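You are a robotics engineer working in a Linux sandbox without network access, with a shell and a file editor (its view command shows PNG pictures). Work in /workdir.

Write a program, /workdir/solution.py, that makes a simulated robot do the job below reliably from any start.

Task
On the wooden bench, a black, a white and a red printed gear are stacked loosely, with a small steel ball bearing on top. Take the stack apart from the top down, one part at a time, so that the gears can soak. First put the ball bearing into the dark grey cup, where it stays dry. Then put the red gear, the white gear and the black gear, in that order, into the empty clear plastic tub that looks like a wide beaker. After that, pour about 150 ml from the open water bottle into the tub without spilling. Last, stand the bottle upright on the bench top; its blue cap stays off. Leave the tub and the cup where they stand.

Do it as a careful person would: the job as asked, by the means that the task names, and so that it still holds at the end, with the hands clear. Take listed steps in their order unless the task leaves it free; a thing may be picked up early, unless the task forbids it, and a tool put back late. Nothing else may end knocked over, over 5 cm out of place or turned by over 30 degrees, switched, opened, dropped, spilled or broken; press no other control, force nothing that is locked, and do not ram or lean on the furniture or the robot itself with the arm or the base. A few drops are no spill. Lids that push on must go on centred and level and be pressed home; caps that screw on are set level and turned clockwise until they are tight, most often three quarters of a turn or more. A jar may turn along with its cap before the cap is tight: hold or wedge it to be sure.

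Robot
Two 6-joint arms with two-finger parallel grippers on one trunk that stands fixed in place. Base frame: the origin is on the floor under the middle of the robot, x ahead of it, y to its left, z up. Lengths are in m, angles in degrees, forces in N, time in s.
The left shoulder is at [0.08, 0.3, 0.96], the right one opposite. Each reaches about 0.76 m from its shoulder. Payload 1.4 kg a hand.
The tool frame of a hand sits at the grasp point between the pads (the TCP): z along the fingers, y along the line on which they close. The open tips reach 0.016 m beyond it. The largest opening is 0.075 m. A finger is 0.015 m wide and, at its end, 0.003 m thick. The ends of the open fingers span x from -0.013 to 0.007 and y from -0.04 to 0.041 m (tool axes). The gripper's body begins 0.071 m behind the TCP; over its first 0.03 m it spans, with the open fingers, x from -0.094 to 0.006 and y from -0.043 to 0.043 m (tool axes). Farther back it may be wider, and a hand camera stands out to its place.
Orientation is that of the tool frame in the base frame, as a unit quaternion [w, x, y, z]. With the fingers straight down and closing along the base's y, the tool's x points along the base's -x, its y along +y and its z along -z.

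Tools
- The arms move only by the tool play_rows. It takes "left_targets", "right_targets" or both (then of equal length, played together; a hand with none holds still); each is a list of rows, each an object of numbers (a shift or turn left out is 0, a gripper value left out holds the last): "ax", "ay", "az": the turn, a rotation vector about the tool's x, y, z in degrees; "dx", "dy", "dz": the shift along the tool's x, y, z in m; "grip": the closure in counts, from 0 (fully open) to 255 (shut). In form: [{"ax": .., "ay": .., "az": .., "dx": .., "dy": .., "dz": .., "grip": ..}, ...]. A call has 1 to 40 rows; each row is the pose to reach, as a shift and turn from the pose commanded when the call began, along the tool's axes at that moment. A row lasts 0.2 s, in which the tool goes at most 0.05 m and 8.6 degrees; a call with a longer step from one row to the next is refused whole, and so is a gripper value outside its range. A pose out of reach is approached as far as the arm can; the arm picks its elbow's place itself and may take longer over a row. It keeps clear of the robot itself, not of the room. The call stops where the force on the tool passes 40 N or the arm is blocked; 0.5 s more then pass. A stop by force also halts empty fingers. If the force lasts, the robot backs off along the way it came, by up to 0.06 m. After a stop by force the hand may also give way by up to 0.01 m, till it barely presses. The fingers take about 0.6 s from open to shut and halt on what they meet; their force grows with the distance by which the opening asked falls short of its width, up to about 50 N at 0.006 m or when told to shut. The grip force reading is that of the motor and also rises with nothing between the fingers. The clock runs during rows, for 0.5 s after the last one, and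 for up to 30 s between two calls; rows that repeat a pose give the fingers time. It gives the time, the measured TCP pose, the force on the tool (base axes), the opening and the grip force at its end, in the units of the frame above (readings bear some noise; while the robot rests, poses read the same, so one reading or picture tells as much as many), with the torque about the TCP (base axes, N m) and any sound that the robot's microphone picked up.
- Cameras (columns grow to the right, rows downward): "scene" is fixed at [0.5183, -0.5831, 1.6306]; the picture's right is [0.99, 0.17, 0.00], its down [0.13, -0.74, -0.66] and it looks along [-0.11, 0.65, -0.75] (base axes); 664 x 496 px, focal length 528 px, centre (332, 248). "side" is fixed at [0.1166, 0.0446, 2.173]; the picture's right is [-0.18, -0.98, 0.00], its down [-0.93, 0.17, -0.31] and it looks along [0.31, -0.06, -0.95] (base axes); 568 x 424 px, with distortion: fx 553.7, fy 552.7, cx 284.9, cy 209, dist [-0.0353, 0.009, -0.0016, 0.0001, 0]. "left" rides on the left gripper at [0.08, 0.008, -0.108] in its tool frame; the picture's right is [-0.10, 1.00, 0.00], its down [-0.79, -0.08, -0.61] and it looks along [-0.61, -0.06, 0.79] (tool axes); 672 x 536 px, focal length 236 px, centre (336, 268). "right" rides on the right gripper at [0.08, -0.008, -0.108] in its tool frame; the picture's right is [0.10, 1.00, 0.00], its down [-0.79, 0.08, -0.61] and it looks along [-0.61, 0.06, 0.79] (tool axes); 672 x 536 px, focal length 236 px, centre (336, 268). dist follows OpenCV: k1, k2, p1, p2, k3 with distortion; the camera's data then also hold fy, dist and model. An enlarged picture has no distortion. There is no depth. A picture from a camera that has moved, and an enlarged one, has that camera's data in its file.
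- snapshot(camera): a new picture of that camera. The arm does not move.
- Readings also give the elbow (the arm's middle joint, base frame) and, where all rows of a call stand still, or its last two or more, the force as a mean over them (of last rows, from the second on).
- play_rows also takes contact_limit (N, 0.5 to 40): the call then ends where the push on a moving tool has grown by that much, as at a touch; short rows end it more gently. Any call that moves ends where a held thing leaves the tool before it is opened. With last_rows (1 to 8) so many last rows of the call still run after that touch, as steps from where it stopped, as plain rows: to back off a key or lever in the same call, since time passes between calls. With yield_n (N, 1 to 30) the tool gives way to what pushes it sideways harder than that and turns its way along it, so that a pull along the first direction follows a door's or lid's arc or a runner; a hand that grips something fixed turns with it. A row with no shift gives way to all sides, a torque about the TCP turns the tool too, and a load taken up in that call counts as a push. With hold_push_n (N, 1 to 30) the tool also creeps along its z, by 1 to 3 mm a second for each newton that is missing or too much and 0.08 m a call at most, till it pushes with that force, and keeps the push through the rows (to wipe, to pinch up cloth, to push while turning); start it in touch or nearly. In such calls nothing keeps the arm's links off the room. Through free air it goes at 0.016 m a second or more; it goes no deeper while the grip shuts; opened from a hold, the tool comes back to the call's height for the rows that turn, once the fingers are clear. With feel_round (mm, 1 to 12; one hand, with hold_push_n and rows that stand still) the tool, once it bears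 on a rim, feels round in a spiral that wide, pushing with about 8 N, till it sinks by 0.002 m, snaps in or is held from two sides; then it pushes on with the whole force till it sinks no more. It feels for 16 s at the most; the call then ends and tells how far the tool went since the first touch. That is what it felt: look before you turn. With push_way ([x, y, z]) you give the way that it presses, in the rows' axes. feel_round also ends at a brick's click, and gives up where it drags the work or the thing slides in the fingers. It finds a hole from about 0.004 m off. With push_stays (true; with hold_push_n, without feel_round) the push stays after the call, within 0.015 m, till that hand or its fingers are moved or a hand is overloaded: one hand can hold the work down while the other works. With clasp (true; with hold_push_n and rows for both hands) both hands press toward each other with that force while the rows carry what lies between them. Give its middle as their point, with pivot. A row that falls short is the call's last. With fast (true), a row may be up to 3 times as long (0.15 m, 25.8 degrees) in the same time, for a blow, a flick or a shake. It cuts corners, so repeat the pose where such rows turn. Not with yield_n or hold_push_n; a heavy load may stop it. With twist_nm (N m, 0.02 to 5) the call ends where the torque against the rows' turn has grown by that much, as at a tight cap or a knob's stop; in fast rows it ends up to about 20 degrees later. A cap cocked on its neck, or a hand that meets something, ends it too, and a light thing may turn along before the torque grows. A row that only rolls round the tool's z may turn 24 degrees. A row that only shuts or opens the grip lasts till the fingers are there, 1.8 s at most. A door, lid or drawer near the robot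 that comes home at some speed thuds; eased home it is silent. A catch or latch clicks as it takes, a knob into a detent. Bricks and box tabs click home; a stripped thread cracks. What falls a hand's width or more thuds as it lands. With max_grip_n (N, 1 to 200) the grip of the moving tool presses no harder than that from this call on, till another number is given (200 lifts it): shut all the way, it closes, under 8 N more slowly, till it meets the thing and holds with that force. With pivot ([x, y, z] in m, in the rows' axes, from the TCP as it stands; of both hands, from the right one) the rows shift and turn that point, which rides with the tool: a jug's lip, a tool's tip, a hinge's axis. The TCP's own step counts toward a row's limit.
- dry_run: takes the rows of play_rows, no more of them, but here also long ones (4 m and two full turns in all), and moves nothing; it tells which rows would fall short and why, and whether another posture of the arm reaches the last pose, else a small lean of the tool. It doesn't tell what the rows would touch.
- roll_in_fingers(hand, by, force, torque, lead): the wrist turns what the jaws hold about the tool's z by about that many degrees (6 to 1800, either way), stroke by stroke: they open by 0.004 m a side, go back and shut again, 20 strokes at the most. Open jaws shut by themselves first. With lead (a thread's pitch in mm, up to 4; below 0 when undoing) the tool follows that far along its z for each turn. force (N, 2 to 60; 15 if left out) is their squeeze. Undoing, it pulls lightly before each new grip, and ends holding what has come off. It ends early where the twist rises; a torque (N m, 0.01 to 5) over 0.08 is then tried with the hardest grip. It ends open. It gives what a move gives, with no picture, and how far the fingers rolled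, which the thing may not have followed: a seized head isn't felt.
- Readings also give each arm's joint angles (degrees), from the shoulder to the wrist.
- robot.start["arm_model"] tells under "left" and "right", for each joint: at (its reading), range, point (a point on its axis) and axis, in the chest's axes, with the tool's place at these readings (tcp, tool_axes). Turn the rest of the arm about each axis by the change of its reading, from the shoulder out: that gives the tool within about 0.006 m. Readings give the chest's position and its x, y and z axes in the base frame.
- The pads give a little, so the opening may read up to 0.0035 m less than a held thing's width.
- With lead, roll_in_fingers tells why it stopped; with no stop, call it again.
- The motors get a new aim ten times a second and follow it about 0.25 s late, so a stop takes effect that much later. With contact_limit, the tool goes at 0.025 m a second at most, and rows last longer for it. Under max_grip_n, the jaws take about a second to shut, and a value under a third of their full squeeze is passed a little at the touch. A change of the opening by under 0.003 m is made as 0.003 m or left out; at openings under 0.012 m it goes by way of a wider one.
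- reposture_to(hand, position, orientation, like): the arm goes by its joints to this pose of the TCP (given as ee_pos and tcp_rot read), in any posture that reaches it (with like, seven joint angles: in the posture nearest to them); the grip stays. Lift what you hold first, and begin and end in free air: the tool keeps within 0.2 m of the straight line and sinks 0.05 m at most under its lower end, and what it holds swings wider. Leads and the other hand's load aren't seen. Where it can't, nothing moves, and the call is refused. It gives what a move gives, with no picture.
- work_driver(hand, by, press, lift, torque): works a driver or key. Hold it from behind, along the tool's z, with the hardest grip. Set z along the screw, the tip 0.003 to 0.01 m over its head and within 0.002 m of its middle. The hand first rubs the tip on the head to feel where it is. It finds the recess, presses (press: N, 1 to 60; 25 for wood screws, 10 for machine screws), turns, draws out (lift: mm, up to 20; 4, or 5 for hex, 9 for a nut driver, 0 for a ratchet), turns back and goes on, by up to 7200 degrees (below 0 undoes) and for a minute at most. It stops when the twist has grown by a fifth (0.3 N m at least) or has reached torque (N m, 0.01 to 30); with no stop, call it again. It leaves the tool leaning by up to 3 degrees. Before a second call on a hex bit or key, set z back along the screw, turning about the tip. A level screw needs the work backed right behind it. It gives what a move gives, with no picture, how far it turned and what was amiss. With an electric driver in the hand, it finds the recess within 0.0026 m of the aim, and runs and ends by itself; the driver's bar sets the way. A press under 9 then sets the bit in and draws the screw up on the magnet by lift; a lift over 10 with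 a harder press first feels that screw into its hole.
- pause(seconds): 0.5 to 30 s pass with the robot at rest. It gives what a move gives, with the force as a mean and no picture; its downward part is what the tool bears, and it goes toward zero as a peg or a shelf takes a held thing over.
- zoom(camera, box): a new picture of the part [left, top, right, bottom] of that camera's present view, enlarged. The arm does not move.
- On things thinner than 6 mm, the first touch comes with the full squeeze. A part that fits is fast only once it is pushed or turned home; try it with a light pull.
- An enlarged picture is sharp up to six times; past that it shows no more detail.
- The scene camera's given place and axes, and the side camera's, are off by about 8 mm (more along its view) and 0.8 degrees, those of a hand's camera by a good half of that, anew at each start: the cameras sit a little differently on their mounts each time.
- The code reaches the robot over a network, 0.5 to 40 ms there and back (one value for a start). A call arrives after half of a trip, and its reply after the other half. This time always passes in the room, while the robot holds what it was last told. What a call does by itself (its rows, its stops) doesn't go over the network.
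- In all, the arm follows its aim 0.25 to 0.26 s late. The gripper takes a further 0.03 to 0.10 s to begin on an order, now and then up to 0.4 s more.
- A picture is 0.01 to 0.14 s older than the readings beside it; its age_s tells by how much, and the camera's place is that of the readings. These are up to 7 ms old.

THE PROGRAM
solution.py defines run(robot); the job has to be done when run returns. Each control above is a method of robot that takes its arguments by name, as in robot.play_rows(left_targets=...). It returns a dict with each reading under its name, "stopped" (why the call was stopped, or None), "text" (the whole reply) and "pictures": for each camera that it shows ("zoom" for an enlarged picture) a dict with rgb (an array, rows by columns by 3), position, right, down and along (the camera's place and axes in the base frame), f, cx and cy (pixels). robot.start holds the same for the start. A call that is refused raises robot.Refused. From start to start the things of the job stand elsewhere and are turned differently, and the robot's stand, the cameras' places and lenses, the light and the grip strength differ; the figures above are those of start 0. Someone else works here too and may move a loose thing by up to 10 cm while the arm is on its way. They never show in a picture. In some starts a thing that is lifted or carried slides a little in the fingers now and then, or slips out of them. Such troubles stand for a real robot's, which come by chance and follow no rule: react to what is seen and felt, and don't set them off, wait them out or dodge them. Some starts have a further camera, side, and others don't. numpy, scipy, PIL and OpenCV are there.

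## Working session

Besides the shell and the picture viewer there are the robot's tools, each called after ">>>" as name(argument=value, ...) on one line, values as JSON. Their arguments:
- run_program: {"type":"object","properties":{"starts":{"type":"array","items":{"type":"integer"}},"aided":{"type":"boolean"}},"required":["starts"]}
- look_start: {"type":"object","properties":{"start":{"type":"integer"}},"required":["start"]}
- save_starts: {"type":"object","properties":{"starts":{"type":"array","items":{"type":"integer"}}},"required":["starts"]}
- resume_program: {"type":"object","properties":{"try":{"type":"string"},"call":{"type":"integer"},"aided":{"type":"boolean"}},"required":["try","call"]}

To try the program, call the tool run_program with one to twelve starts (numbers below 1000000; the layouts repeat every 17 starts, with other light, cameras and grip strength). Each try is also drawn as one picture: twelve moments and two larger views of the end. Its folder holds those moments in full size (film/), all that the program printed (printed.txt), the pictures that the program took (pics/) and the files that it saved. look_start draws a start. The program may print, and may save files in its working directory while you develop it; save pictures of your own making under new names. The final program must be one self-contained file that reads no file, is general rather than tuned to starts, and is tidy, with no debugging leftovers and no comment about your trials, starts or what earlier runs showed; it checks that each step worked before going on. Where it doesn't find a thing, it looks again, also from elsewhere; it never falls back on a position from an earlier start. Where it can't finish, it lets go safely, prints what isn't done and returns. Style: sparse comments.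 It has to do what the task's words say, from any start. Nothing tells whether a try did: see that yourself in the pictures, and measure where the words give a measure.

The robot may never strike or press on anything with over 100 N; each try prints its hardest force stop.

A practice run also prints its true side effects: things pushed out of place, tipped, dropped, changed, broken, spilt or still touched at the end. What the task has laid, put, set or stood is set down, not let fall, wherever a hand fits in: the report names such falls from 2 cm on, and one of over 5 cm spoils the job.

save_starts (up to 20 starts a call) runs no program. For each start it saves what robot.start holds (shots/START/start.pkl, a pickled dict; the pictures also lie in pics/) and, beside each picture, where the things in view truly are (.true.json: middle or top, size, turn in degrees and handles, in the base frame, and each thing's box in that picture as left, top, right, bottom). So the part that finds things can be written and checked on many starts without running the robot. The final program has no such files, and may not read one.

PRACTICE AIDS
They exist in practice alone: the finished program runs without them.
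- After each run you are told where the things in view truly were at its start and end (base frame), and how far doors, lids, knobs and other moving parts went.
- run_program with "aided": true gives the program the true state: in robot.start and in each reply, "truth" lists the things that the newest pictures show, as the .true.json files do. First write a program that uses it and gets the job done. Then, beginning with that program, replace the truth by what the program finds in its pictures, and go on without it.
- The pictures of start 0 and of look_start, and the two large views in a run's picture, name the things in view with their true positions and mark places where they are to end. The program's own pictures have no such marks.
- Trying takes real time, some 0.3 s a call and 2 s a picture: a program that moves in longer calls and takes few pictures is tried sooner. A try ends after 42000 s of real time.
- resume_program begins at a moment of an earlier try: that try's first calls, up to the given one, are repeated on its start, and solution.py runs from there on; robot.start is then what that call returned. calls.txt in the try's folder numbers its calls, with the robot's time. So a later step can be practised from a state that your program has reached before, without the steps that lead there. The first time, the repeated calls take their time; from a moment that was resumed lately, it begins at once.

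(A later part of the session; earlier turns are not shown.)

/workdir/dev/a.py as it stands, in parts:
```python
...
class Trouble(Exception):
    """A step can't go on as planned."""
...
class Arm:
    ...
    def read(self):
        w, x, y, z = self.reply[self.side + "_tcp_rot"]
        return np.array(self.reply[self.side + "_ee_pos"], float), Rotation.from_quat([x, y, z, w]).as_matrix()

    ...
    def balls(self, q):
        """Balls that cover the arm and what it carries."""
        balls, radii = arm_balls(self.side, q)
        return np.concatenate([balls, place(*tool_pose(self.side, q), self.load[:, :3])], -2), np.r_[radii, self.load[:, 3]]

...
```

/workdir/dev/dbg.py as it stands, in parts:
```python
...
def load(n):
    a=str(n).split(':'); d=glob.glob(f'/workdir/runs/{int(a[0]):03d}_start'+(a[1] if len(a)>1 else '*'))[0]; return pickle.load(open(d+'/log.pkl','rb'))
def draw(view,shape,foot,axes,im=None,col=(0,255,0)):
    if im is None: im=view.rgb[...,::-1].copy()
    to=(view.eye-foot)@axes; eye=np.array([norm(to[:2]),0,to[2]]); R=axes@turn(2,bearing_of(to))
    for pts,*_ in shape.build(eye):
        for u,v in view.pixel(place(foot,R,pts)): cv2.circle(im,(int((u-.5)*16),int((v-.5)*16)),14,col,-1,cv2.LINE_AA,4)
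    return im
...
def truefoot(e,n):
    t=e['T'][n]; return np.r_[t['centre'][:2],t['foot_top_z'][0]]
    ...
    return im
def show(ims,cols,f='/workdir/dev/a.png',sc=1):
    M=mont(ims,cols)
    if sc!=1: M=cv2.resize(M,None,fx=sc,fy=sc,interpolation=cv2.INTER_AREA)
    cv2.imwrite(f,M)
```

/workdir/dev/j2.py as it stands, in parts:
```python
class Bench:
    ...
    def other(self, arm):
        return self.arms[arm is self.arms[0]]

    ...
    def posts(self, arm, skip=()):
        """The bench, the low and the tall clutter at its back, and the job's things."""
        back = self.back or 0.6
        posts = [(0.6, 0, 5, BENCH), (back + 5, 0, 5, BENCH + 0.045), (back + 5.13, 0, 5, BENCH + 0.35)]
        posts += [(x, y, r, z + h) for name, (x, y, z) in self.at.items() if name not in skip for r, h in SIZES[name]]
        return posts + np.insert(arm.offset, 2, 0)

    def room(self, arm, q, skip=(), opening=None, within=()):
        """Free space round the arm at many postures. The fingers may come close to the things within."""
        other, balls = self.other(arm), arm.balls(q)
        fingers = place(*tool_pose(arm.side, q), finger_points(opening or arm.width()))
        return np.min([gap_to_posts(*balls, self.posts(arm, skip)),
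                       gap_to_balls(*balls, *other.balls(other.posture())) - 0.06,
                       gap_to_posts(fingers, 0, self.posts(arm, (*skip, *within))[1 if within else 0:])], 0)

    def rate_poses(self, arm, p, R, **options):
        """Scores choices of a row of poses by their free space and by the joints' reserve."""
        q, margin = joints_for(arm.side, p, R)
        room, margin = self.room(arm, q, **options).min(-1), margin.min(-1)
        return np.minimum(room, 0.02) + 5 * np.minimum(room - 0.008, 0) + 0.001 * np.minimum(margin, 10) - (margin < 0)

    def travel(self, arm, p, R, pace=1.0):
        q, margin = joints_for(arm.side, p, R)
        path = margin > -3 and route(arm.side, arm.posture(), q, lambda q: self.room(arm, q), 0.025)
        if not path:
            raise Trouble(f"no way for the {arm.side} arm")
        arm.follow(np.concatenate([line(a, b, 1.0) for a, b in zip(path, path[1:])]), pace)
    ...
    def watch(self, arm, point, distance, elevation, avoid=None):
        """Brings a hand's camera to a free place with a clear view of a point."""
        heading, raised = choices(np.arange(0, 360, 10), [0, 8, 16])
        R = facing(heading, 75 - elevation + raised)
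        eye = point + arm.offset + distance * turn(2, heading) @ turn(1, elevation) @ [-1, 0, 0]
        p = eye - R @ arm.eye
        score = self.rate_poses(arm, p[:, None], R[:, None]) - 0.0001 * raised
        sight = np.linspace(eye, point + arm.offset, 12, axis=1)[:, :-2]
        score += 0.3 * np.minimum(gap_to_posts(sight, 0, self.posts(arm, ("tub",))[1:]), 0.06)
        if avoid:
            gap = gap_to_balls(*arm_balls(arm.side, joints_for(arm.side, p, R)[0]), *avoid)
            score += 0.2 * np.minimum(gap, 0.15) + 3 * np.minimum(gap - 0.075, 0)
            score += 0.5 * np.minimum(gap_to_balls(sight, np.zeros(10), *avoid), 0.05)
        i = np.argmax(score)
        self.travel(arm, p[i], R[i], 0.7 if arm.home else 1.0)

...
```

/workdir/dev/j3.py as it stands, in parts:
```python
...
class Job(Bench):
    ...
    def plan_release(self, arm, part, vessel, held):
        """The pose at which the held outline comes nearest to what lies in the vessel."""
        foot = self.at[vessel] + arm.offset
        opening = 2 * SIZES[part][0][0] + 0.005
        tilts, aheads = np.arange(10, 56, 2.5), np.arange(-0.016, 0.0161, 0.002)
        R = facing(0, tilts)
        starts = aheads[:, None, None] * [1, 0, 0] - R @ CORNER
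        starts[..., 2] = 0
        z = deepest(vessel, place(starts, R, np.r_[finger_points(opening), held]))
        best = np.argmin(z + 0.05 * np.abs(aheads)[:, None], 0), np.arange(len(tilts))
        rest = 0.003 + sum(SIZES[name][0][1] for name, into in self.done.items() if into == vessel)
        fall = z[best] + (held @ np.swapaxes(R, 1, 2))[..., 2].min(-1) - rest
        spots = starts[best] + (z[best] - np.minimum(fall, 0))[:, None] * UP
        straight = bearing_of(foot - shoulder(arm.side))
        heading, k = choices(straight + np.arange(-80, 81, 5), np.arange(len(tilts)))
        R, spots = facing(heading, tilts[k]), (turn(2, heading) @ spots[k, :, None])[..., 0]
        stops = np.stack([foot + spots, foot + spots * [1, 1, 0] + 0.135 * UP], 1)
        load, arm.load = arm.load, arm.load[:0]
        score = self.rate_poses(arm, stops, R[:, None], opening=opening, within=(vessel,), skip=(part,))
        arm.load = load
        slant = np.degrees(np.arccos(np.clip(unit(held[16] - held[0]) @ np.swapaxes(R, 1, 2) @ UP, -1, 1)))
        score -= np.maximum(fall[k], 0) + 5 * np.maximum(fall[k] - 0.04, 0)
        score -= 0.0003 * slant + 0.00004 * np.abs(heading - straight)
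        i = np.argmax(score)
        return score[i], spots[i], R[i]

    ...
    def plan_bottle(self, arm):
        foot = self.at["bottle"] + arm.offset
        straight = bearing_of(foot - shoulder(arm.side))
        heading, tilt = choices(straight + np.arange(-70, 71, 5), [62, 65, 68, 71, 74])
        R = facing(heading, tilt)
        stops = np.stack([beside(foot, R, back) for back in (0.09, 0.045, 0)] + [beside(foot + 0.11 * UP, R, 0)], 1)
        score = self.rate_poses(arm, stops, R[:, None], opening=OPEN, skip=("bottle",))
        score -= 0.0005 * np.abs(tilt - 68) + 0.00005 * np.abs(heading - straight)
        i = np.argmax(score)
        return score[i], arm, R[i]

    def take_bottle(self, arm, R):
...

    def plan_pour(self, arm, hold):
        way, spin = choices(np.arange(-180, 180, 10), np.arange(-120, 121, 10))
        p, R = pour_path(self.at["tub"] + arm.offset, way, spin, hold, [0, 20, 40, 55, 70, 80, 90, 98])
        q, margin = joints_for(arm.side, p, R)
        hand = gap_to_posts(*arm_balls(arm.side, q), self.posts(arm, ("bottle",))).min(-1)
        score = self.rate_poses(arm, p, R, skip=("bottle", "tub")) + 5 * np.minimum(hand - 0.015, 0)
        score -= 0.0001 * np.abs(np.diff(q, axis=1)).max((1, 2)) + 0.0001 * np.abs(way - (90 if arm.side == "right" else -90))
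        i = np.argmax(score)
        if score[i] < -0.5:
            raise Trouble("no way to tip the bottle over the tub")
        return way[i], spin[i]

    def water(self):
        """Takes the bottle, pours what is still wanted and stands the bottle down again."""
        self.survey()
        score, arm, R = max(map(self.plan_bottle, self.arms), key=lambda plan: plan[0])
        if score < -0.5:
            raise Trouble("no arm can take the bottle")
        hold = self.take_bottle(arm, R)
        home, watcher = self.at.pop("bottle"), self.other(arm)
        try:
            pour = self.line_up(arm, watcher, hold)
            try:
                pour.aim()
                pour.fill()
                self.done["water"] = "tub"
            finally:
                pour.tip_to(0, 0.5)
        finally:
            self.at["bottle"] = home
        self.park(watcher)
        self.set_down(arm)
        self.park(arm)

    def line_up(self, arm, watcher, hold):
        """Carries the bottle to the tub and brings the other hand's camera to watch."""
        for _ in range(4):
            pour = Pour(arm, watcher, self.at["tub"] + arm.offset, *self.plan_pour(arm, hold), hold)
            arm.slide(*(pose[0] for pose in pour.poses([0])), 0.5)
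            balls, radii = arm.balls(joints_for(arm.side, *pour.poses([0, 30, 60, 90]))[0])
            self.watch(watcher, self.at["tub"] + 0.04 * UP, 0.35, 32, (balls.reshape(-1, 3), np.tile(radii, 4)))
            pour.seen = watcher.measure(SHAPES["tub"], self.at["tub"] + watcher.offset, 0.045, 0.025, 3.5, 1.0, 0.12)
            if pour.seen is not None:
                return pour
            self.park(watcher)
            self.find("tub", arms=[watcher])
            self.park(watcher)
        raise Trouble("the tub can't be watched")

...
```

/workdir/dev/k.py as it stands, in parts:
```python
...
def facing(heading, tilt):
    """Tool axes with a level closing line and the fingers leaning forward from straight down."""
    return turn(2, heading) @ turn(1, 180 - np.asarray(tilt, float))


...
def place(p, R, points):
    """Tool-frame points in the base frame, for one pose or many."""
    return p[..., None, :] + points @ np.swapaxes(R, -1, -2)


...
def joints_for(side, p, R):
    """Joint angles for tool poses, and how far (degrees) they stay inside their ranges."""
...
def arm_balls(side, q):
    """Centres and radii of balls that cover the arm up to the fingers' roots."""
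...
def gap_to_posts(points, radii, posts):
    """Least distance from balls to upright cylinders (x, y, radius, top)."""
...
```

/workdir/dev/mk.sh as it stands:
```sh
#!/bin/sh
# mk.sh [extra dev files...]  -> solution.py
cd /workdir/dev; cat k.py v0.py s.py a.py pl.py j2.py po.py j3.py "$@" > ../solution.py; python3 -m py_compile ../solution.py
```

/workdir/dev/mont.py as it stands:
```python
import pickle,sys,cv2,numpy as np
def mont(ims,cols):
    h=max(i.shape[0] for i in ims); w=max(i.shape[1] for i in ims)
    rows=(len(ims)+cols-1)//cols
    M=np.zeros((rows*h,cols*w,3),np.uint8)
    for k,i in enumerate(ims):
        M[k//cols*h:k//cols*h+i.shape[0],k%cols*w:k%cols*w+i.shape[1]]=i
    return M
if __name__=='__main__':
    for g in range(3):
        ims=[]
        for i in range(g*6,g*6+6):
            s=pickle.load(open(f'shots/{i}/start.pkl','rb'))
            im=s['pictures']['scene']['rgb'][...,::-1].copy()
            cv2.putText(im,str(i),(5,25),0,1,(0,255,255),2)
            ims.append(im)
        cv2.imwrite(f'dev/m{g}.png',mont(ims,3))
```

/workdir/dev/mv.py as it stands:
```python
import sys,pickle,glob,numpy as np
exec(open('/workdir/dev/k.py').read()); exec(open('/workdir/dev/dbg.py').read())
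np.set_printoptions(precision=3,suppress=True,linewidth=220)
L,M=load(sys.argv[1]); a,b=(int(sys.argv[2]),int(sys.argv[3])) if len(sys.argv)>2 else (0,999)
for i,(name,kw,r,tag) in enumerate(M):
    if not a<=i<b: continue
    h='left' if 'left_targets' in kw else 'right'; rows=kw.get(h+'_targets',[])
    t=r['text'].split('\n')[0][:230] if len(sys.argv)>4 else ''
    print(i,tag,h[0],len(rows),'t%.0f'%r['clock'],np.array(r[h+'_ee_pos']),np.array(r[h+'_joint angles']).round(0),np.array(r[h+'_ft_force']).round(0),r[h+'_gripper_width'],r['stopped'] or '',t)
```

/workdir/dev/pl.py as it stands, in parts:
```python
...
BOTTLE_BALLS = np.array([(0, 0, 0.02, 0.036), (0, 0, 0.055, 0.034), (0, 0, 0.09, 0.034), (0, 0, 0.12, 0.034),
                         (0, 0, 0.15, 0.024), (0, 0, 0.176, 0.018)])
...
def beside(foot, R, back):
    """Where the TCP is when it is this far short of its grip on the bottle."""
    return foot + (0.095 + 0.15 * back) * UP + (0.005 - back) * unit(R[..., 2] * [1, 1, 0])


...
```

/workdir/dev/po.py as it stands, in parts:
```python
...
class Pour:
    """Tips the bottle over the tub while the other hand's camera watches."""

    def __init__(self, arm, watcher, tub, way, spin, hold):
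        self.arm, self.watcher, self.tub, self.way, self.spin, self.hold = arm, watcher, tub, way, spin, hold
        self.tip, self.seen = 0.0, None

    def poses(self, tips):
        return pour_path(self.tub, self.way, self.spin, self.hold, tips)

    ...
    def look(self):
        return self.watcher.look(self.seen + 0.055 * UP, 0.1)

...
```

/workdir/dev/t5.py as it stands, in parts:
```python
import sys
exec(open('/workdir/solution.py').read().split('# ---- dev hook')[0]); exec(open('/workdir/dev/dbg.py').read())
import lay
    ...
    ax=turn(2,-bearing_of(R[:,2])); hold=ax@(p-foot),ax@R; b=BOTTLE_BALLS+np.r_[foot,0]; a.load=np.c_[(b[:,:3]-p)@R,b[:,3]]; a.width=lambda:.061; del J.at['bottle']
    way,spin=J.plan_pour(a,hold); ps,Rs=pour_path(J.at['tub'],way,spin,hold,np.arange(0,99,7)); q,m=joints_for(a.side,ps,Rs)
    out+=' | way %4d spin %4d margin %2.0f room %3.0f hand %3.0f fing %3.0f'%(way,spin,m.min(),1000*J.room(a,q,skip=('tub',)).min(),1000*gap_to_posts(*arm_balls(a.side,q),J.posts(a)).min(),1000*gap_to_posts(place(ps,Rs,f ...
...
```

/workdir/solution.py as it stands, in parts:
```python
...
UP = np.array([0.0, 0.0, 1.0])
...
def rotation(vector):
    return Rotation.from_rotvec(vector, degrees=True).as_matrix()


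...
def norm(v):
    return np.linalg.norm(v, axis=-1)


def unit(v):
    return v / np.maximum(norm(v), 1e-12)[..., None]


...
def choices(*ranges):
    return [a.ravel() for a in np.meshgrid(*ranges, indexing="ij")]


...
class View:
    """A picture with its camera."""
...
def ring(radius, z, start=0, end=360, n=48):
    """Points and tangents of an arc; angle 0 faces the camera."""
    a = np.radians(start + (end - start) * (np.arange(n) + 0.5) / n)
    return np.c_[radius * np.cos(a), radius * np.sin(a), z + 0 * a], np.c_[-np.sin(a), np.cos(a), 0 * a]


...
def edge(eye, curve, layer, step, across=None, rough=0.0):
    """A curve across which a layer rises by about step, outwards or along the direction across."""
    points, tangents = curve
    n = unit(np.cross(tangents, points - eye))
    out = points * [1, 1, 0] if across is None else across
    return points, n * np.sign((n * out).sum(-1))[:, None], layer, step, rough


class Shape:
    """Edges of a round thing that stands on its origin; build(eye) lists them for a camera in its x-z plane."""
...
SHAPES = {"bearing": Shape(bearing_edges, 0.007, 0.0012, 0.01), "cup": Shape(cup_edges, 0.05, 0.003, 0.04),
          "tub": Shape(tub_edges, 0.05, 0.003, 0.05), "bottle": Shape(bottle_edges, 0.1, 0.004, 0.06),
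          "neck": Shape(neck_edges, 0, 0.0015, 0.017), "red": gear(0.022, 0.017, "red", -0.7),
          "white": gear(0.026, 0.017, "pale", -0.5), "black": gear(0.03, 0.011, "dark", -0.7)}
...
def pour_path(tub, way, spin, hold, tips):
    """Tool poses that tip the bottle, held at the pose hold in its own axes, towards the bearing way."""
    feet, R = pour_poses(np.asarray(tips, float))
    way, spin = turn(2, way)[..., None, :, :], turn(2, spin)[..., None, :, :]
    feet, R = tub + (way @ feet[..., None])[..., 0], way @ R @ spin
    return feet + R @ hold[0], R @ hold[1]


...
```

```bash
cd /workdir/dev
python3 - <<'E'
def sub(f,*pairs):
    s=open(f).read()
    for a,b in zip(pairs[::2],pairs[1::2]):
        assert s.count(a)==1,(f,a,s.count(a)); s=s.replace(a,b)
    open(f,'w').write(s)
open('ed.py','w').write('''def sub(f,*pairs):
    s=open('/workdir/dev/'+f).read()
    for a,b in zip(pairs[::2],pairs[1::2]):
        assert s.count(a)==1,(f,a,s.count(a)); s=s.replace(a,b)
    open('/workdir/dev/'+f,'w').write(s)
''')
sub('j2.py','def room(self, arm, q, skip=(), opening=None, within=()):','def room(self, arm, q, skip=(), opening=None, within=(), loaded=True):',
'other, balls = self.other(arm), arm.balls(q)','other, balls = self.other(arm), arm.balls(q) if loaded else arm_balls(arm.side, q)',
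'self.room(arm, q, **options).min(-1)','self.room(arm, q, loaded=False, **options).min(-1)',
'[0, 8, 16])','[-4, 0, 4, 8])','- 0.0001 * raised','- 0.001 * np.abs(raised)')
sub('j3.py','''        load, arm.load = arm.load, arm.load[:0]
''','','''        arm.load = load
''','',
'''        q, margin = joints_for(arm.side, p, R)
        hand = gap_to_posts(*arm_balls(arm.side, q), self.posts(arm, ("bottle",))).min(-1)
        score = self.rate_poses(arm, p, R, skip=("bottle", "tub")) + 5 * np.minimum(hand - 0.015, 0)
        score -= 0.0001 * np.abs(np.diff(q, axis=1)).max((1, 2)) + 0.0001 * np.abs(way - (90 if arm.side == "right" else -90))
        i = np.argmax(score)
        if score[i] < -0.5:
            raise Trouble("no way to tip the bottle over the tub")
        return way[i], spin[i]
''','''        bottle = place(p, R, (BOTTLE_BALLS[:, :3] - hold[0]) @ hold[1])
        room = gap_to_posts(bottle, BOTTLE_BALLS[:, 3], self.posts(arm, ("bottle", "tub"))).min(-1)
        score = self.rate_poses(arm, p, R, opening=0.063, skip=("bottle",)) + 3 * np.minimum(room - 0.02, 0)
        score -= 0.0001 * np.abs(np.diff(joints_for(arm.side, p, R)[0], axis=1)).max((1, 2))
        score -= 0.00005 * np.abs(way - (90 if arm.side == "right" else -90))
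        i = np.argmax(score)
        return score[i], way[i], spin[i]
''',
'''        return score[i], arm, R[i]
''','''        R = facing(0, tilt[i])
        return score[i] + self.plan_pour(arm, (beside(0, R, 0), R))[0], arm, facing(heading[i], tilt[i])
''',
'''            pour = Pour(arm, watcher, self.at["tub"] + arm.offset, *self.plan_pour(arm, hold), hold)
''','''            score, way, spin = self.plan_pour(arm, hold)
            if score < -0.5:
                break
            pour = Pour(arm, watcher, self.at["tub"] + arm.offset, way, spin, hold)
''','the tub can\'t be watched','the bottle can\'t be lined up with the tub')
sub('t5.py','way,spin=J.plan_pour','_,way,spin=J.plan_pour')
E
./mk.sh; python3 t5.py
```

```text
 0 r  -25/68 sc 51 path3 cap 186 | way   70 spin  -10 margin  6 room  51 hand  37 fing  22 | watch  -70/43 m 18 room 142 arm  80 path2 1.0s
 1 r   14/68 sc 51 path3 cap 163 | way  100 spin  -10 margin  3 room  51 hand  37 fing  22 | watch  -80/43 m 20 room 125 arm 100 path2 0.8s
 2 r   43/68 sc 50 path3 cap 419 | way   80 spin  -10 margin  5 room  51 hand  37 fing  22 | watch  -80/43 m 23 room 156 arm  93 path2 0.9s
 3 r   14/68 sc 50 path3 cap 144 | way  100 spin  -20 margin 16 room  51 hand  30 fing  13 | watch  -80/43 m 16 room 134 arm  96 path2 0.8s
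 4 r    7/68 sc 36 path3 cap 153 | way  -50 spin   20 margin  2 room  51 hand  30 fing  13 | watch  -70/39 m 11 room -78 arm -23 path3 1.0s
 5 r   13/68 sc 56 path2 cap 129 | way   80 spin  -10 margin  9 room  51 hand  37 fing  22 | watch  -90/43 m 19 room 115 arm  94 path2 0.9s
 6 r   41/68 sc 49 path3 cap  91 | way  100 spin  -20 margin 15 room  51 hand  30 fing  13 | watch  -80/43 m 11 room 125 arm 102 path2 0.8s
 7 r  -10/68 sc 51 path3 cap 171 | way   80 spin  -10 margin  5 room  51 hand  37 fing  22 | watch  -80/43 m 21 room 145 arm  93 path2 0.9s
 8 r   -1/68 sc 51 path2 cap 175 | way   90 spin  -20 margin 15 room  51 hand  30 fing  13 | watch  -80/43 m  8 room 151 arm  96 path2 0.8s
 9 r    6/68 sc 51 path3 cap 167 | way   90 spin  -20 margin 11 room  51 hand  30 fing  13 | watch  -80/43 m 11 room 127 arm  96 path2 0.8s
10 r    1/68 sc 45 path2 cap 177 | way   90 spin  -20 margin  4 room  51 hand  30 fing  13 | watch  -70/43 m 22 room 129 arm  86 path2 0.9s
11 r   14/68 sc 53 path3 cap 206 | way   70 spin  -10 margin  7 room  51 hand  37 fing  22 | watch  -80/43 m 29 room 134 arm  88 path2 0.9s
12 r    1/68 sc 51 path2 cap 167 | way   90 spin  -20 margin 13 room  51 hand  30 fing  13 | watch  -80/43 m 17 room 124 arm  96 path2 1.0s
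13 r   11/68 sc 51 path3 cap 128 | way   90 spin  -20 margin 13 room  51 hand  30 fing  13 | watch  -80/43 m 17 room 155 arm  96 path2 0.8s
14 r    4/68 sc-17 path3 cap 140 | way   90 spin  -40 margin 14 room  51 hand  14 fing  -2 | watch  -60/47 m 10 room 125 arm  87 path2 0.8s
15 r   -1/68 sc 46 path2 cap 164 | way   80 spin  -20 margin  5 room  51 hand  30 fing  13 | watch  -60/47 m 19 room 152 arm  75 path2 0.9s
16 r    6/68 sc 51 path2 cap 109 | way   90 spin  -20 margin 18 room  51 hand  30 fing  13 | watch  -80/43 m  9 room 128 arm  96 path2 0.9s
```

```bash
cd /workdir/dev
python3 - <<'E'
from ed import sub
s=open('j3.py').read(); i=s.index('    def plan_pour'); j=s.index('    def water')
s=s[:i]+'''    def plan_pour(self, arm, hold):
        """The bearing of the pour, the hand's turn about the bottle, and how much higher than usual the lip must be."""
        s = 1 if arm.side == "right" else -1
        way, spin, lift = choices(s * np.arange(30, 151, 10), s * np.arange(-60, 21, 5), [0, 0.008, 0.016, 0.024])
        tub = self.at["tub"] + arm.offset + lift[:, None, None] * UP
        p, R = pour_path(tub, way, spin, hold, [0, 20, 40, 55, 70, 80, 88, 94])
        bottle = place(p, R, (BOTTLE_BALLS[:, :3] - hold[0]) @ hold[1])
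        room = gap_to_posts(bottle, BOTTLE_BALLS[:, 3], self.posts(arm, ("bottle", "tub"))).min(-1)
        margin = joints_for(arm.side, p, R)[1].min(-1)
        score = self.rate_poses(arm, p, R, opening=0.063, skip=("bottle",)) + 3 * np.minimum(room - 0.02, 0)
        score += 0.001 * np.minimum(margin, 12) - 1.2 * lift - 0.0001 * np.abs(way - 90 * s)
        i = np.argmax(score)
        return score[i], way[i], spin[i], lift[i]

'''+s[j:]
open('j3.py','w').write(s)
sub('j3.py','score, way, spin = self.plan_pour(arm, hold)','score, *plan = self.plan_pour(arm, hold)','self.at["tub"] + arm.offset, way, spin, hold)','self.at["tub"] + arm.offset, hold, *plan)')
sub('po.py','tub, way, spin, hold):','tub, hold, way, spin, lift):','self.tip, self.seen = 0.0, None','self.lift, self.tip, self.seen = lift, 0.0, None','pour_path(self.tub, ','pour_path(self.tub + self.lift * UP, ')
sub('t5.py','_,way,spin=J.plan_pour(a,hold); ps,Rs=pour_path(J.at[\'tub\'],way,spin,hold,np.arange(0,99,7))','_,way,spin,lift=J.plan_pour(a,hold); out+=" lift%3.0f"%(lift*1000); ps,Rs=pour_path(J.at[\'tub\']+lift*UP,way,spin,hold,np.arange(0,95,7))')
E
./mk.sh; python3 t5.py
cat > hook.py <<'E'


# ---- dev hook
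import pickle, traceback, sys, time
np.set_printoptions(precision=1, suppress=True, linewidth=200)
NAMES={'bearing':'ball bearing','red':'red printed gear','white':'white printed gear','black':'black printed gear','cup':'grey bead cup','tub':'clear soak tub','bottle':'distilled water bottle','cap':'lid'}
LOG=[];MOVES=[];TRUE={};TAG=[''];NOTE=[];STATE={}
def slim(r): return {k:v for k,v in r.items() if k not in('pictures','truth')}
def true_foot(n):
    t=TRUE[NAMES[n]]; return np.r_[t['centre'][:2],t['foot_top_z'][0]]
def where():
    f=sys._getframe(2); out=[]; name=''
    while f:
        if f.f_code.co_name in('find','survey','take','come_over','put','take_bottle','set_down','line_up','aim','fill','park','find_fingers','recover','hunt'): out.append(f.f_code.co_name)
        name=name or f.f_locals.get('name') or f.f_locals.get('part') or ''
        f=f.f_back
    return (out[0] if out else '')+' '+(name if isinstance(name,str) else '')
class Spy:
    def __init__(s,r):
        s.r=r; s.start=r.start; s.Refused=r.Refused; s.last=r.start; s.note(r.start)
    def note(s,r):
        for t in r.get('truth') or []: TRUE[t['name']]=t
    def __getattr__(s,name):
        f=getattr(s.r,name)
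        def call(**kw):
            r=f(**kw); s.note(r)
            if name in('zoom','snapshot'):
                pic=r['pictures']['zoom' if name=='zoom' else kw['camera']]
                LOG.append(dict(tag=where(),cam=kw['camera'],pic=pic,T=dict(TRUE),read=slim(s.last),clock=r.get('clock'),call=len(MOVES)+len(LOG)))
            else:
                s.last=r; MOVES.append((name,kw,slim(r),where()))
            return r
        return call
_zoom_on=zoom_on
def zoom_on(*a):
    v=_zoom_on(*a); LOG[-1]['view']=v; return v
_locate=locate
def locate(view,shape,foot,*a,**k):
    r=_locate(view,shape,foot,*a,**k); n=[k for k,v in SHAPES.items() if v is shape][0]
    LOG[-1].setdefault('fits',[]).append((n,foot,*r)); return r
_print=print
def print(*a,**k): _print('[%d/%d]'%(len(LOG),len(MOVES)),*a,**k)
_run=run
def run(robot):
    t0=time.process_time()
    try: _run(Spy(robot))
    except Exception: print(traceback.format_exc()[-1500:])
    finally:
        for e in LOG:
            v=e.pop('view',None)
            if v is not None: e['raw']={k:x for k,x in e['pic'].items() if k!='rgb'}; e['pic']=dict(e['pic'],position=v.eye,right=v.axes[0],down=v.axes[1],along=v.axes[2])
            e['pic']['rgb']=cv2.imencode('.png',e['pic']['rgb'])[1] if e['tag'].startswith('fill') else cv2.imencode('.jpg',e['pic']['rgb'],[cv2.IMWRITE_JPEG_QUALITY,98,cv2.IMWRITE_JPEG_SAMPLING_FACTOR,cv2.IMWRITE_JPEG_SAMPLING_FACTOR_444])[1]
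        pickle.dump((LOG,MOVES,STATE),open('log.pkl','wb')); print('cpu %.0f clock %.0f'%(time.process_time()-t0,MOVES[-1][2]['clock']))
E
cat > nopour.py <<'E'
def fill(self): self.look()
Pour.fill=fill
E
python3 - <<'E'
from ed import sub
sub('dbg.py',"return pickle.load(open(d+'/log.pkl','rb'))","""r=pickle.load(open(d+'/log.pkl','rb'))
    for e in r[0]:
        if e['pic']['rgb'].ndim<3: e['pic']['rgb']=cv2.imdecode(e['pic']['rgb'],1)
    return r""","    a=str(n).split(':');","    a=str(n).split(':');")
sub('mv.py','L,M=load(sys.argv[1])','L,M=load(sys.argv[1])[:2]')
E
cat > lm.py <<'E'
# lm.py run[:start] -> list; lm.py run cols scale idx... -> a.png (fits drawn with +)
import sys
exec(open('/workdir/solution.py').read().split('# ---- dev hook')[0]); exec(open('/workdir/dev/dbg.py').read())
np.set_printoptions(precision=0,suppress=True,linewidth=200)
L=load(sys.argv[1])[0]
if len(sys.argv) in(2,4):
    a,b=map(int,sys.argv[2:]) if len(sys.argv)==4 else (0,999); last=None
    for i,e in list(enumerate(L))[a:b]:
        k=e['cam'][0]+':'+e['tag']
        if k!=last: print('|',i,k,end=' ')
        last=k; print(*['%.0f'%(100*f[4])+('(%.0f)'%(1000*norm(f[2]-f[1])) if norm(f[2]-f[1])>.006 else '') for f in e.get('fits',[])] or '-',end=' ')
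    sys.exit()
cols,sc=int(sys.argv[2]),float(sys.argv[3]); ims=[]
for a in sys.argv[4:]:
    i=int(a.strip('+')); im=L[i]['pic']['rgb'][...,::-1].copy()
    if '+' in a:
        for n,g,f,A,s in L[i].get('fits',[]): draw(View(L[i]['pic']),SHAPES[n],f,A,im)
    if L[i]['cam']!='scene' and L[i]['pic']['down'][2]>0: im=im[::-1,::-1].copy()
    if sc!=1: im=cv2.resize(im,None,fx=sc,fy=sc,interpolation=cv2.INTER_AREA)
    cv2.putText(im,f"{i} {L[i]['cam']} {L[i]['tag']}",(3,14),0,0.5,(0,255,255),1); ims.append(im)
cv2.imwrite('/workdir/dev/a.png',mont(ims,cols))
E
./mk.sh nopour.py hook.py; df -h /workdir | tail -1
```

```text
 0 r  -25/68 sc 68 path3 cap 186 lift  0 | way   70 spin  -15 margin 18 room  51 hand  40 fing  24 | watch  -70/43 m 18 room 142 arm  76 path2 1.1s
 1 r   14/68 sc 71 path3 cap 163 lift  0 | way  100 spin  -15 margin 16 room  51 hand  40 fing  24 | watch  -80/43 m 20 room 125 arm  97 path2 0.9s
 2 r   43/68 sc 69 path3 cap 419 lift  0 | way   80 spin  -15 margin 17 room  51 hand  40 fing  24 | watch  -80/43 m 23 room 156 arm  89 path2 1.0s
 3 r   14/68 sc 69 path3 cap 144 lift  0 | way  100 spin  -15 margin 12 room  51 hand  40 fing  24 | watch  -80/43 m 16 room 134 arm  99 path2 0.9s
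 4 r    7/68 sc 63 path3 cap 153 lift  0 | way   90 spin  -25 margin 19 room  51 hand  32 fing  14 | watch  -70/43 m 16 room 136 arm  86 path2 1.1s
 5 r   13/68 sc 71 path2 cap 129 lift  0 | way   80 spin  -15 margin 18 room  51 hand  40 fing  24 | watch  -90/43 m 19 room 115 arm  94 path2 0.9s
 6 r   41/68 sc 66 path3 cap  91 lift  0 | way  100 spin  -20 margin 15 room  51 hand  36 fing  19 | watch  -80/43 m 11 room 125 arm 102 path2 0.9s
 7 r  -10/68 sc 69 path3 cap 171 lift  0 | way   80 spin  -15 margin 17 room  51 hand  40 fing  24 | watch  -80/43 m 21 room 145 arm  89 path2 1.0s
 8 r   -1/68 sc 70 path2 cap 175 lift  0 | way   80 spin  -15 margin 14 room  51 hand  40 fing  24 | watch  -70/43 m 30 room 151 arm  82 path2 0.9s
 9 r    6/68 sc 68 path3 cap 167 lift  0 | way   90 spin  -20 margin 16 room  51 hand  36 fing  19 | watch  -80/43 m 11 room 127 arm  96 path2 1.0s
10 r    1/68 sc 63 path2 cap 177 lift  0 | way   90 spin  -25 margin 21 room  51 hand  32 fing  14 | watch  -70/43 m 22 room 129 arm  86 path2 0.9s
11 r   14/68 sc 70 path3 cap 206 lift  0 | way   70 spin  -15 margin 18 room  51 hand  40 fing  24 | watch  -90/43 m  9 room 126 arm  88 path2 1.0s
12 r    1/68 sc 68 path2 cap 167 lift  0 | way   90 spin  -20 margin 18 room  51 hand  36 fing  19 | watch  -80/43 m 17 room 124 arm  96 path2 0.9s
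13 r   11/68 sc 68 path3 cap 128 lift  0 | way   90 spin  -20 margin 19 room  51 hand  36 fing  19 | watch  -80/43 m 17 room 155 arm  96 path2 0.8s
14 r    4/68 sc 46 path3 cap 140 lift 16 | way   90 spin  -40 margin 13 room  67 hand  36 fing  16 | watch  -60/47 m 10 room 125 arm  87 path2 0.9s
15 r   -1/68 sc 63 path2 cap 164 lift  0 | way   90 spin  -25 margin 15 room  51 hand  32 fing  14 | watch  -60/47 m 19 room 161 arm  78 path2 0.8s
16 r    6/68 sc 68 path2 cap 109 lift  0 | way   90 spin  -20 margin 18 room  51 hand  36 fing  19 | watch  -80/43 m  9 room 128 arm  96 path2 0.9s
/dev/vda        252G  2.0G   80G   3% /
```

>>> run_program(starts=[20,22], aided=true)

```text
start 20: the program ran to its end; ended at 223 s after 202 calls; force stops 0; side effects: none; picture: runs/014_start20/film.png
truly, at the start (base frame, m): ball bearing middle [0.54, 0.07, 0.907], turned -90.0 degrees; grey bead cup middle [0.58, 0.168, 0.888], turned 17.0 degrees; red printed gear middle [0.54, 0.07, 0.894], turned -90.0 degrees; clear soak tub middle [0.472, -0.036, 0.888], turned 179.0 degrees; white printed gear middle [0.54, 0.07, 0.874], turned -90.0 degrees; black printed gear middle [0.54, 0.07, 0.857], turned -90.0 degrees; distilled water bottle middle [0.534, -0.18, 0.944], turned -135.0 degrees; finishing bench top top [0.68, 0.21, 0.85], turned -90.0 degrees; lid middle [0.6, -0.28, 0.858], turned -90.0 degrees; support scrap middle [0.695, 0.223, 0.86], turned -97.0 degrees; grey printed cover plate middle [0.73, -0.295, 0.86], turned 0.0 degrees; sponge middle [0.73, 0.34, 0.866]; yellow scrap tray middle [0.725, 0.215, 0.87], turned 0.0 degrees; support scrap middle [0.725, 0.215, 0.86], turned -88.0 degrees; pliers middle [0.718, -0.452, 0.858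], turned -82.0 degrees; sanding block middle [0.74, -0.19, 0.865], turned -5.0 degrees
truly, at the end (base frame, m): ball bearing middle [0.582, 0.169, 0.857], turned -84.0 degrees; grey bead cup middle [0.577, 0.171, 0.888], turned 18.0 degrees; red printed gear middle [0.482, -0.046, 0.864], turned -113.0 degrees; clear soak tub middle [0.471, -0.034, 0.888], turned 179.0 degrees; white printed gear middle [0.462, -0.021, 0.879], turned -135.0 degrees; black printed gear middle [0.484, -0.042, 0.895], turned -101.0 degrees; distilled water bottle middle [0.547, -0.176, 0.944], turned -135.0 degrees; finishing bench top top [0.68, 0.21, 0.85], turned -90.0 degrees; lid middle [0.6, -0.28, 0.858], turned -90.0 degrees
truly, parts that move: dryer dial turns from -35 (shut) to 35 (open) degrees: -35 at the start, -35 to -35 on the way, -35 at the end; brass insert of the white block slides from 0 (shut) to 6 (open) mm: 0 at the start, 0 to 0 on the way, 0 at the end; brass insert of the green block slides from 0 (shut) to 6 (open) mm: 0 at the start, 0 to 0 on the way, 0 at the end; brass insert of the grey block slides from 0 (shut) to 6 (open) mm: 0 at the start, 0 to 0 on the way, 0 at the end; insert press switch turns from -35 (shut) to 35 (open) degrees: -35 at the start, -35 to -35 on the way, -35 at the end
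[65/117] aim 45 tub 0.33 [ 0.1 -0.6 -0.3] neck 0.30 [  4.7 -19.5   2.4]
[67/118] aim 58 tub 0.32 [-0.  -0.5 -0.3] neck 0.26 [-0.3 -1.8  0.5]
[69/119] aim 64 tub 0.33 [-0.2  0.8  0.5] neck 0.25 [ 0.3 -1.6 -0.7]
[73/129] cpu 18 clock 223

start 22: the program ran to its end; ended at 226 s after 202 calls; force stops 0; side effects: none; picture: runs/014_start22/film.png
truly, at the start (base frame, m): ball bearing middle [0.49, -0.03, 0.907], turned -90.0 degrees; grey bead cup middle [0.46, 0.067, 0.888], turned -38.0 degrees; red printed gear middle [0.49, -0.03, 0.894], turned -90.0 degrees; clear soak tub middle [0.413, -0.16, 0.888], turned -159.0 degrees; white printed gear middle [0.49, -0.03, 0.874], turned -90.0 degrees; black printed gear middle [0.49, -0.03, 0.857], turned -90.0 degrees; distilled water bottle middle [0.57, -0.224, 0.944], turned 12.0 degrees; finishing bench top top [0.63, 0.11, 0.85], turned -90.0 degrees; lid middle [0.55, -0.38, 0.858], turned -90.0 degrees; sanding block middle [0.69, -0.29, 0.865], turned -5.0 degrees; sponge middle [0.68, 0.24, 0.866]; grey printed cover plate middle [0.68, -0.395, 0.86], turned 0.0 degrees; grey printed block middle [0.675, -0.18, 0.857], turned -90.0 degrees; tools drawer middle [0.573, 0.36, 0.652], slid to 0.0 (shut 0.0, open 0.38); support scrap middle [0.645, 0.123, 0.86], turned -97.0 degrees; kitchen scale tare button middle [0.664, 0.475, 0.869], slid to -0.0 (shut 0.0, open 0.002)
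truly, at the end (base frame, m): ball bearing middle [0.46, 0.069, 0.857], turned -79.0 degrees; grey bead cup middle [0.457, 0.066, 0.888], turned -36.0 degrees; red printed gear middle [0.398, -0.162, 0.864], turned -103.0 degrees; clear soak tub middle [0.41, -0.157, 0.888], turned -158.0 degrees; white printed gear middle [0.401, -0.164, 0.884], turned -97.0 degrees; black printed gear middle [0.415, -0.144, 0.897], turned -164.0 degrees; distilled water bottle middle [0.575, -0.229, 0.944], turned 0.0 degrees; finishing bench top top [0.63, 0.11, 0.85], turned -90.0 degrees; lid middle [0.55, -0.38, 0.858], turned -90.0 degrees; kitchen scale tare button middle [0.664, 0.475, 0.869], slid to -0.0 (shut 0.0, open 0.002); grey printed cover plate middle [0.68, -0.395, 0.86], turned 0.0 degrees; pliers middle [0.668, -0.552, 0.858], turned -82.0 degrees; sanding block middle [0.69, -0.29, 0.865], turned -5.0 degrees
truly, parts that move: tools drawer slides from 0 (shut) to 380 (open) mm: 0 at the start, 0 to 0 on the way, 0 at the end; kitchen scale tare button slides from 0 (shut) to 2 (open) mm: -0 at the start, -0 to -0 on the way, -0 at the end; brass insert of the white block slides from 0 (shut) to 6 (open) mm: 0 at the start, 0 to 0 on the way, 0 at the end; brass insert of the grey block slides from 0 (shut) to 6 (open) mm: 0 at the start, 0 to 0 on the way, 0 at the end; brass insert of the green block slides from 0 (shut) to 6 (open) mm: 0 at the start, 0 to 0 on the way, 0 at the end; insert press switch turns from -35 (shut) to 35 (open) degrees: -35 at the start, -35 to -35 on the way, -35 at the end
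[61/121] aim 45 tub 0.30 [ 0.1 -0.9 -0.6] neck 0.28 [ -6.8 -20.6   4.3]
[63/122] aim 58 tub 0.31 [ 0.2 -0.3 -0.4] neck 0.25 [-0.8 -2.   0.5]
[65/123] aim 64 tub 0.30 [ 0.1 -0.7 -0.3] neck 0.25 [0.1 4.7 1.4]
[69/133] cpu 18 clock 226
```

```bash
cd /workdir/dev; python3 lm.py 14:20; echo; python3 lm.py 14:22; echo
cat > t13.py <<'E'
import sys
exec(open('/workdir/solution.py').read().split('# ---- dev hook')[0]); exec(open('/workdir/dev/dbg.py').read())
np.set_printoptions(precision=1,suppress=True,linewidth=200)
for r in sys.argv[1:]:
    L=load(r)[0]
    for i,e in enumerate(L):
        for n,g,f,A,s in e.get('fits',[]):
            if n=='tub': tub=f; tt=truefoot(e,'clear soak tub')
            if n=='neck':
                b=e['T']['distilled water bottle']; t=np.radians(b.get('tilt',0)); h=unit(A[:,2]*[1,1,0]); neck=np.array(b['centre'])+.0765*(np.cos(t)*UP+np.sin(t)*h)
                print(r,i,'seen',(f-tub)*1000,'true',(neck-tt)*1000,'guess',(g-tub)*1000,'tilt',b.get('tilt'),'%.1f'%np.degrees(np.arccos(A[2,2])),'tuberr',(tub-tt)*1000)
E
python3 t13.py 14:20 14:22; python3 lm.py 14:20 3 0.66 62+ 63+ 64+ 68+ 69 58+
```

```text
| 0 l:find_fingers  - | 1 r:find_fingers  - | 2 s:hunt cup - | 3 s:find cup 42 | 4 s:hunt tub - | 5 s:find tub 32 | 6 s:hunt bottle - | 7 s:find bottle 43(7) | 8 s:hunt red - | 9 s:find red 33 | 10 s:find bearing 56(14) | 11 l:take bearing 50(11) 48 49 48 | 15 l:come_over cup 45 41 | 17 l:put bearing 36 | 18 s:find cup 38 | 19 s:find tub 32 | 20 s:find bottle 42 | 21 s:find red 37(8) | 22 s:survey white 30(17) 29(20) | 24 s:survey black 37(7) 36(11) | 26 l:take red 41(8) 45 47 46 | 30 l:come_over tub 38(9) 35 | 32 l:put red 28 | 33 s:find cup 39 | 34 s:find tub 29(8) | 35 s:find bottle 42 | 36 s:find white 46(19) | 37 l:take white 54 54 54 54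 | 41 l:come_over tub 35 30 | 43 l:put white 24 | 44 s:find cup 38 | 45 s:find tub 27(6) | 46 s:find bottle 42 | 47 s:find black 44(10) | 48 l:take black 48(8) 49 50 49 | 52 l:come_over tub 29(7) 28 | 54 l:put black 26 | 55 s:find cup 39 | 56 s:find tub 24 | 57 s:find bottle 42 | 58 r:take_bottle bottle 31(9) 31 32 32 | 62 l:line_up black 35 | 63 l:aim black 33 30(20) 32 26 33 25 | 69 l:fill black - | 70 s:find cup 39 | 71 s:find tub 27 | 72 s:find bottle 41(12) 
| 0 l:find_fingers  - | 1 r:find_fingers  - | 2 s:hunt cup - | 3 s:find cup 41(15) | 4 s:hunt tub - | 5 s:find tub 55(19) | 6 s:hunt bottle - | 7 s:find bottle 50(16) | 8 s:hunt red - | 9 s:find red 34(22) | 10 s:find bearing 57 | 11 r:take bearing 54(35) 52 50 49 | 15 r:come_over cup 41(10) 38 | 17 r:put bearing 35 | 18 s:find cup 40(14) | 19 s:find tub 52(20) | 20 s:find bottle 49(16) | 21 s:find red 36(13) | 22 r:take red 40(7) 43 45 46 | 26 r:come_over tub 41(9) 47 | 28 r:put red 45 | 29 s:find cup 40(14) | 30 s:find tub 48(21) | 31 s:find bottle 49(17) | 32 s:find white 53 | 33 r:take white 54(10) 53 55 56 | 37 r:come_over tub 39(9) 40 | 39 r:put white 42 | 40 s:find cup 39(14) | 41 s:find tub 48(20) | 42 s:find bottle 49(16) | 43 s:find black 45(6) | 44 r:take black 52(8) 51 52 51 | 48 r:come_over tub 35(9) 34 | 50 r:put black 35 | 51 s:find cup 40(15) | 52 s:find tub 47(20) | 53 s:find bottle 49(16) | 54 r:take_bottle bottle 31(11) 29 31 32 | 58 l:line_up black 29(27) | 59 l:aim black 30 28(22) 31 25 30 25 | 65 l:fill black - | 66 s:find cup 40(14) | 67 s:find tub 47(20) | 68 s:find bottle 50(19) 
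14:20 64 seen [ 13.8 -73.4 200.6] true [ 13.4 -60.5 203.5] guess [  9.2 -53.9 198.2] tilt 39 42.4 tuberr [-1.9  1.   3.5]
14:20 66 seen [  7.2 -48.7 169.5] true [  7.  -34.6 173.1] guess [  7.5 -46.9 169. ] tilt 52 57.9 tuberr [-2.   0.5  3.3]
14:20 68 seen [  8.4 -45.5 156.2] true [  6.7 -29.8 161.7] guess [  8.1 -43.9 156.9] tilt 57 64.2 tuberr [-2.1  1.4  3.8]
14:22 60 seen [-18.7 -75.4 202.2] true [-19.2 -60.9 205.5] guess [-11.9 -54.7 197.9] tilt 39 43.0 tuberr [ 9.8 12.2 -5.4]
14:22 62 seen [ -9.7 -48.6 170.6] true [ -7.1 -31.3 175. ] guess [ -8.8 -46.5 170.1] tilt 54 62.5 tuberr [10.  11.9 -5.8]
14:22 64 seen [ -6.8 -38.4 157.1] true [ -1.7 -26.3 161.2] guess [ -6.9 -43.1 155.7] tilt 60 71.9 tuberr [10.1 11.2 -6.1]
```

View /workdir/dev/a.png

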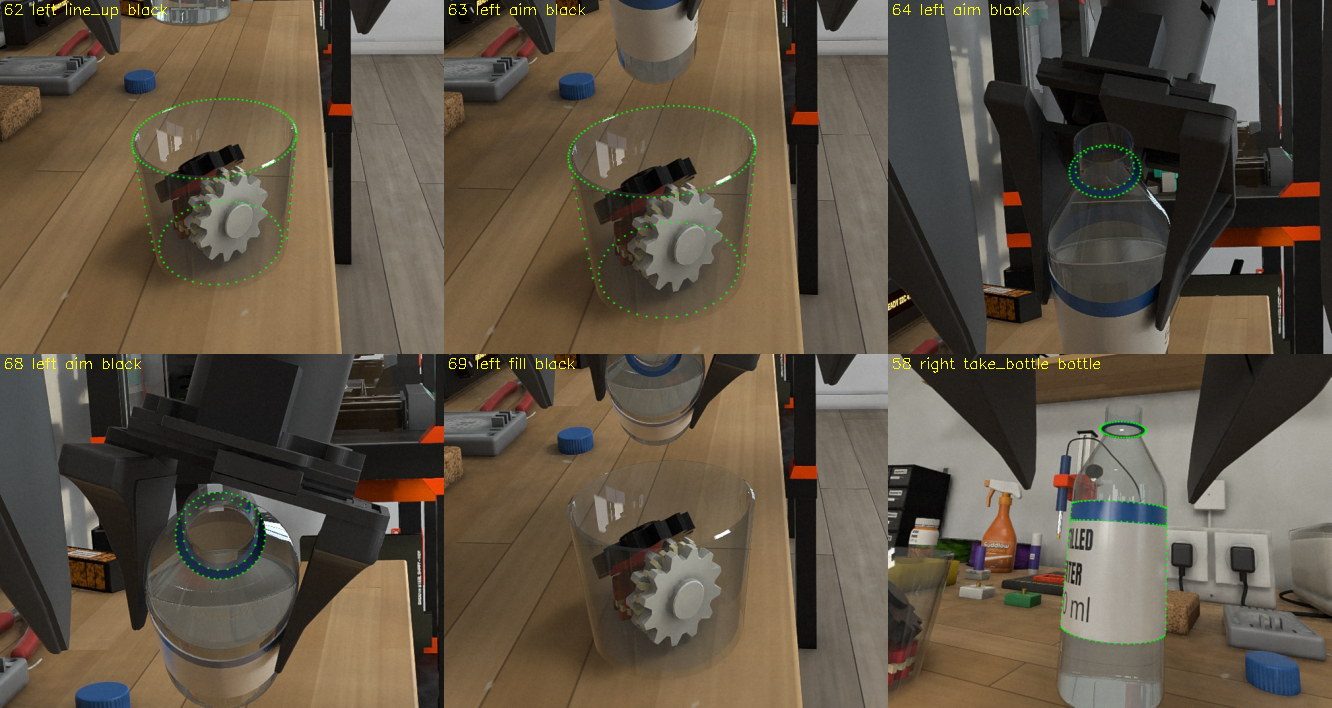

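```bash
cd /workdir/dev; cat > t14.py <<'E'
import sys
exec(open('/workdir/solution.py').read().split('# ---- dev hook')[0]); exec(open('/workdir/dev/dbg.py').read())
np.set_printoptions(precision=1,suppress=True,linewidth=200)
def mk(ro,band):
    def edges(eye):
        out=[edge(eye, ring(ro, 0, -110, 110), "warm", 0.7)]
        if band: out+=[edge(eye, ring(0.033, z-.1705, -65, 65, 20), "warm", s, UP) for z,s in((.102,-.7),(.1135,.7))]
        return out
    return Shape(edges,0,.0015,.017)
ims=[]
for r in sys.argv[1:]:
    L=load(r)[0]
    for i,e in enumerate(L):
        for n,g,f,A,s in e.get('fits',[]):
            if n=='tub': tub=f; tt=truefoot(e,'clear soak tub')
            if n=='neck':
                b=e['T']['distilled water bottle']; t=np.radians(b.get('tilt',0)); h=unit(A[:,2]*[1,1,0]); neck=np.array(b['centre'])+.0765*(np.cos(t)*UP+np.sin(t)*h)
                v=View(e['pic']); A0=rotation(np.degrees(t+.08)*np.cross(UP,h)); out=''
                for ro,band in((.0168,0),(.0163,0),(.0168,1),(.0163,1)):
                    f2,A2,s2=locate(v,mk(ro,band),g,A0,reach=.025,depth=.02,lean=4); out+=' | %s t%.1f %.2f'%((f2-tub-neck+tt)*1000,np.degrees(np.arccos(A2[2,2]))-b['tilt'],s2)
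                print(b['tilt'],out); ims.append(draw(v,mk(ro,band),f2,A2)[::-1,::-1].copy())
show(ims,3,sc=.66)
E
python3 t14.py 14:20 14:22
```

```text
39  | [  1.  -15.6  -2.8] t4.8 0.44 | [-1.  -4.8 -2. ] t4.9 0.44 | [  0.4 -12.1  -3.5] t-1.7 0.36 | [-1.3 -2.7 -2.4] t0.7 0.36
52  | [  0.5 -15.4  -3.9] t3.7 0.43 | [-1.3 -5.3 -2.2] t3.6 0.43 | [  0.4 -14.9  -4.4] t-1.7 0.30 | [-1.2 -5.6 -2.6] t-0.1 0.29
57  | [  1.7 -15.5  -5.4] t7.0 0.43 | [-0.1 -5.8 -3.4] t5.8 0.43 | [  2.  -17.2  -6.3] t-0.9 0.28 | [-0.1 -5.7 -3.7] t0.6 0.28
39  | [  0.5 -19.5  -3.5] t5.8 0.40 | [ 0.7 -8.6 -2.7] t5.9 0.40 | [  0.5 -15.4  -4.4] t-2.1 0.34 | [ 0.7 -6.  -3.3] t0.3 0.35
54  | [ -2.5 -17.4  -4.6] t4.4 0.41 | [-2.5 -7.4 -2.9] t4.5 0.41 | [ -2.6 -17.7  -5.2] t-1.2 0.29 | [-2.6 -8.5 -3.5] t0.5 0.28
60  | [ -5.1 -15.6  -5.2] t5.0 0.40 | [-5.2 -5.6 -3. ] t5.1 0.40 | [ -5.2 -15.4  -5.4] t-0.3 0.28 | [-5.2 -5.6 -3. ] t5.7 0.22
```

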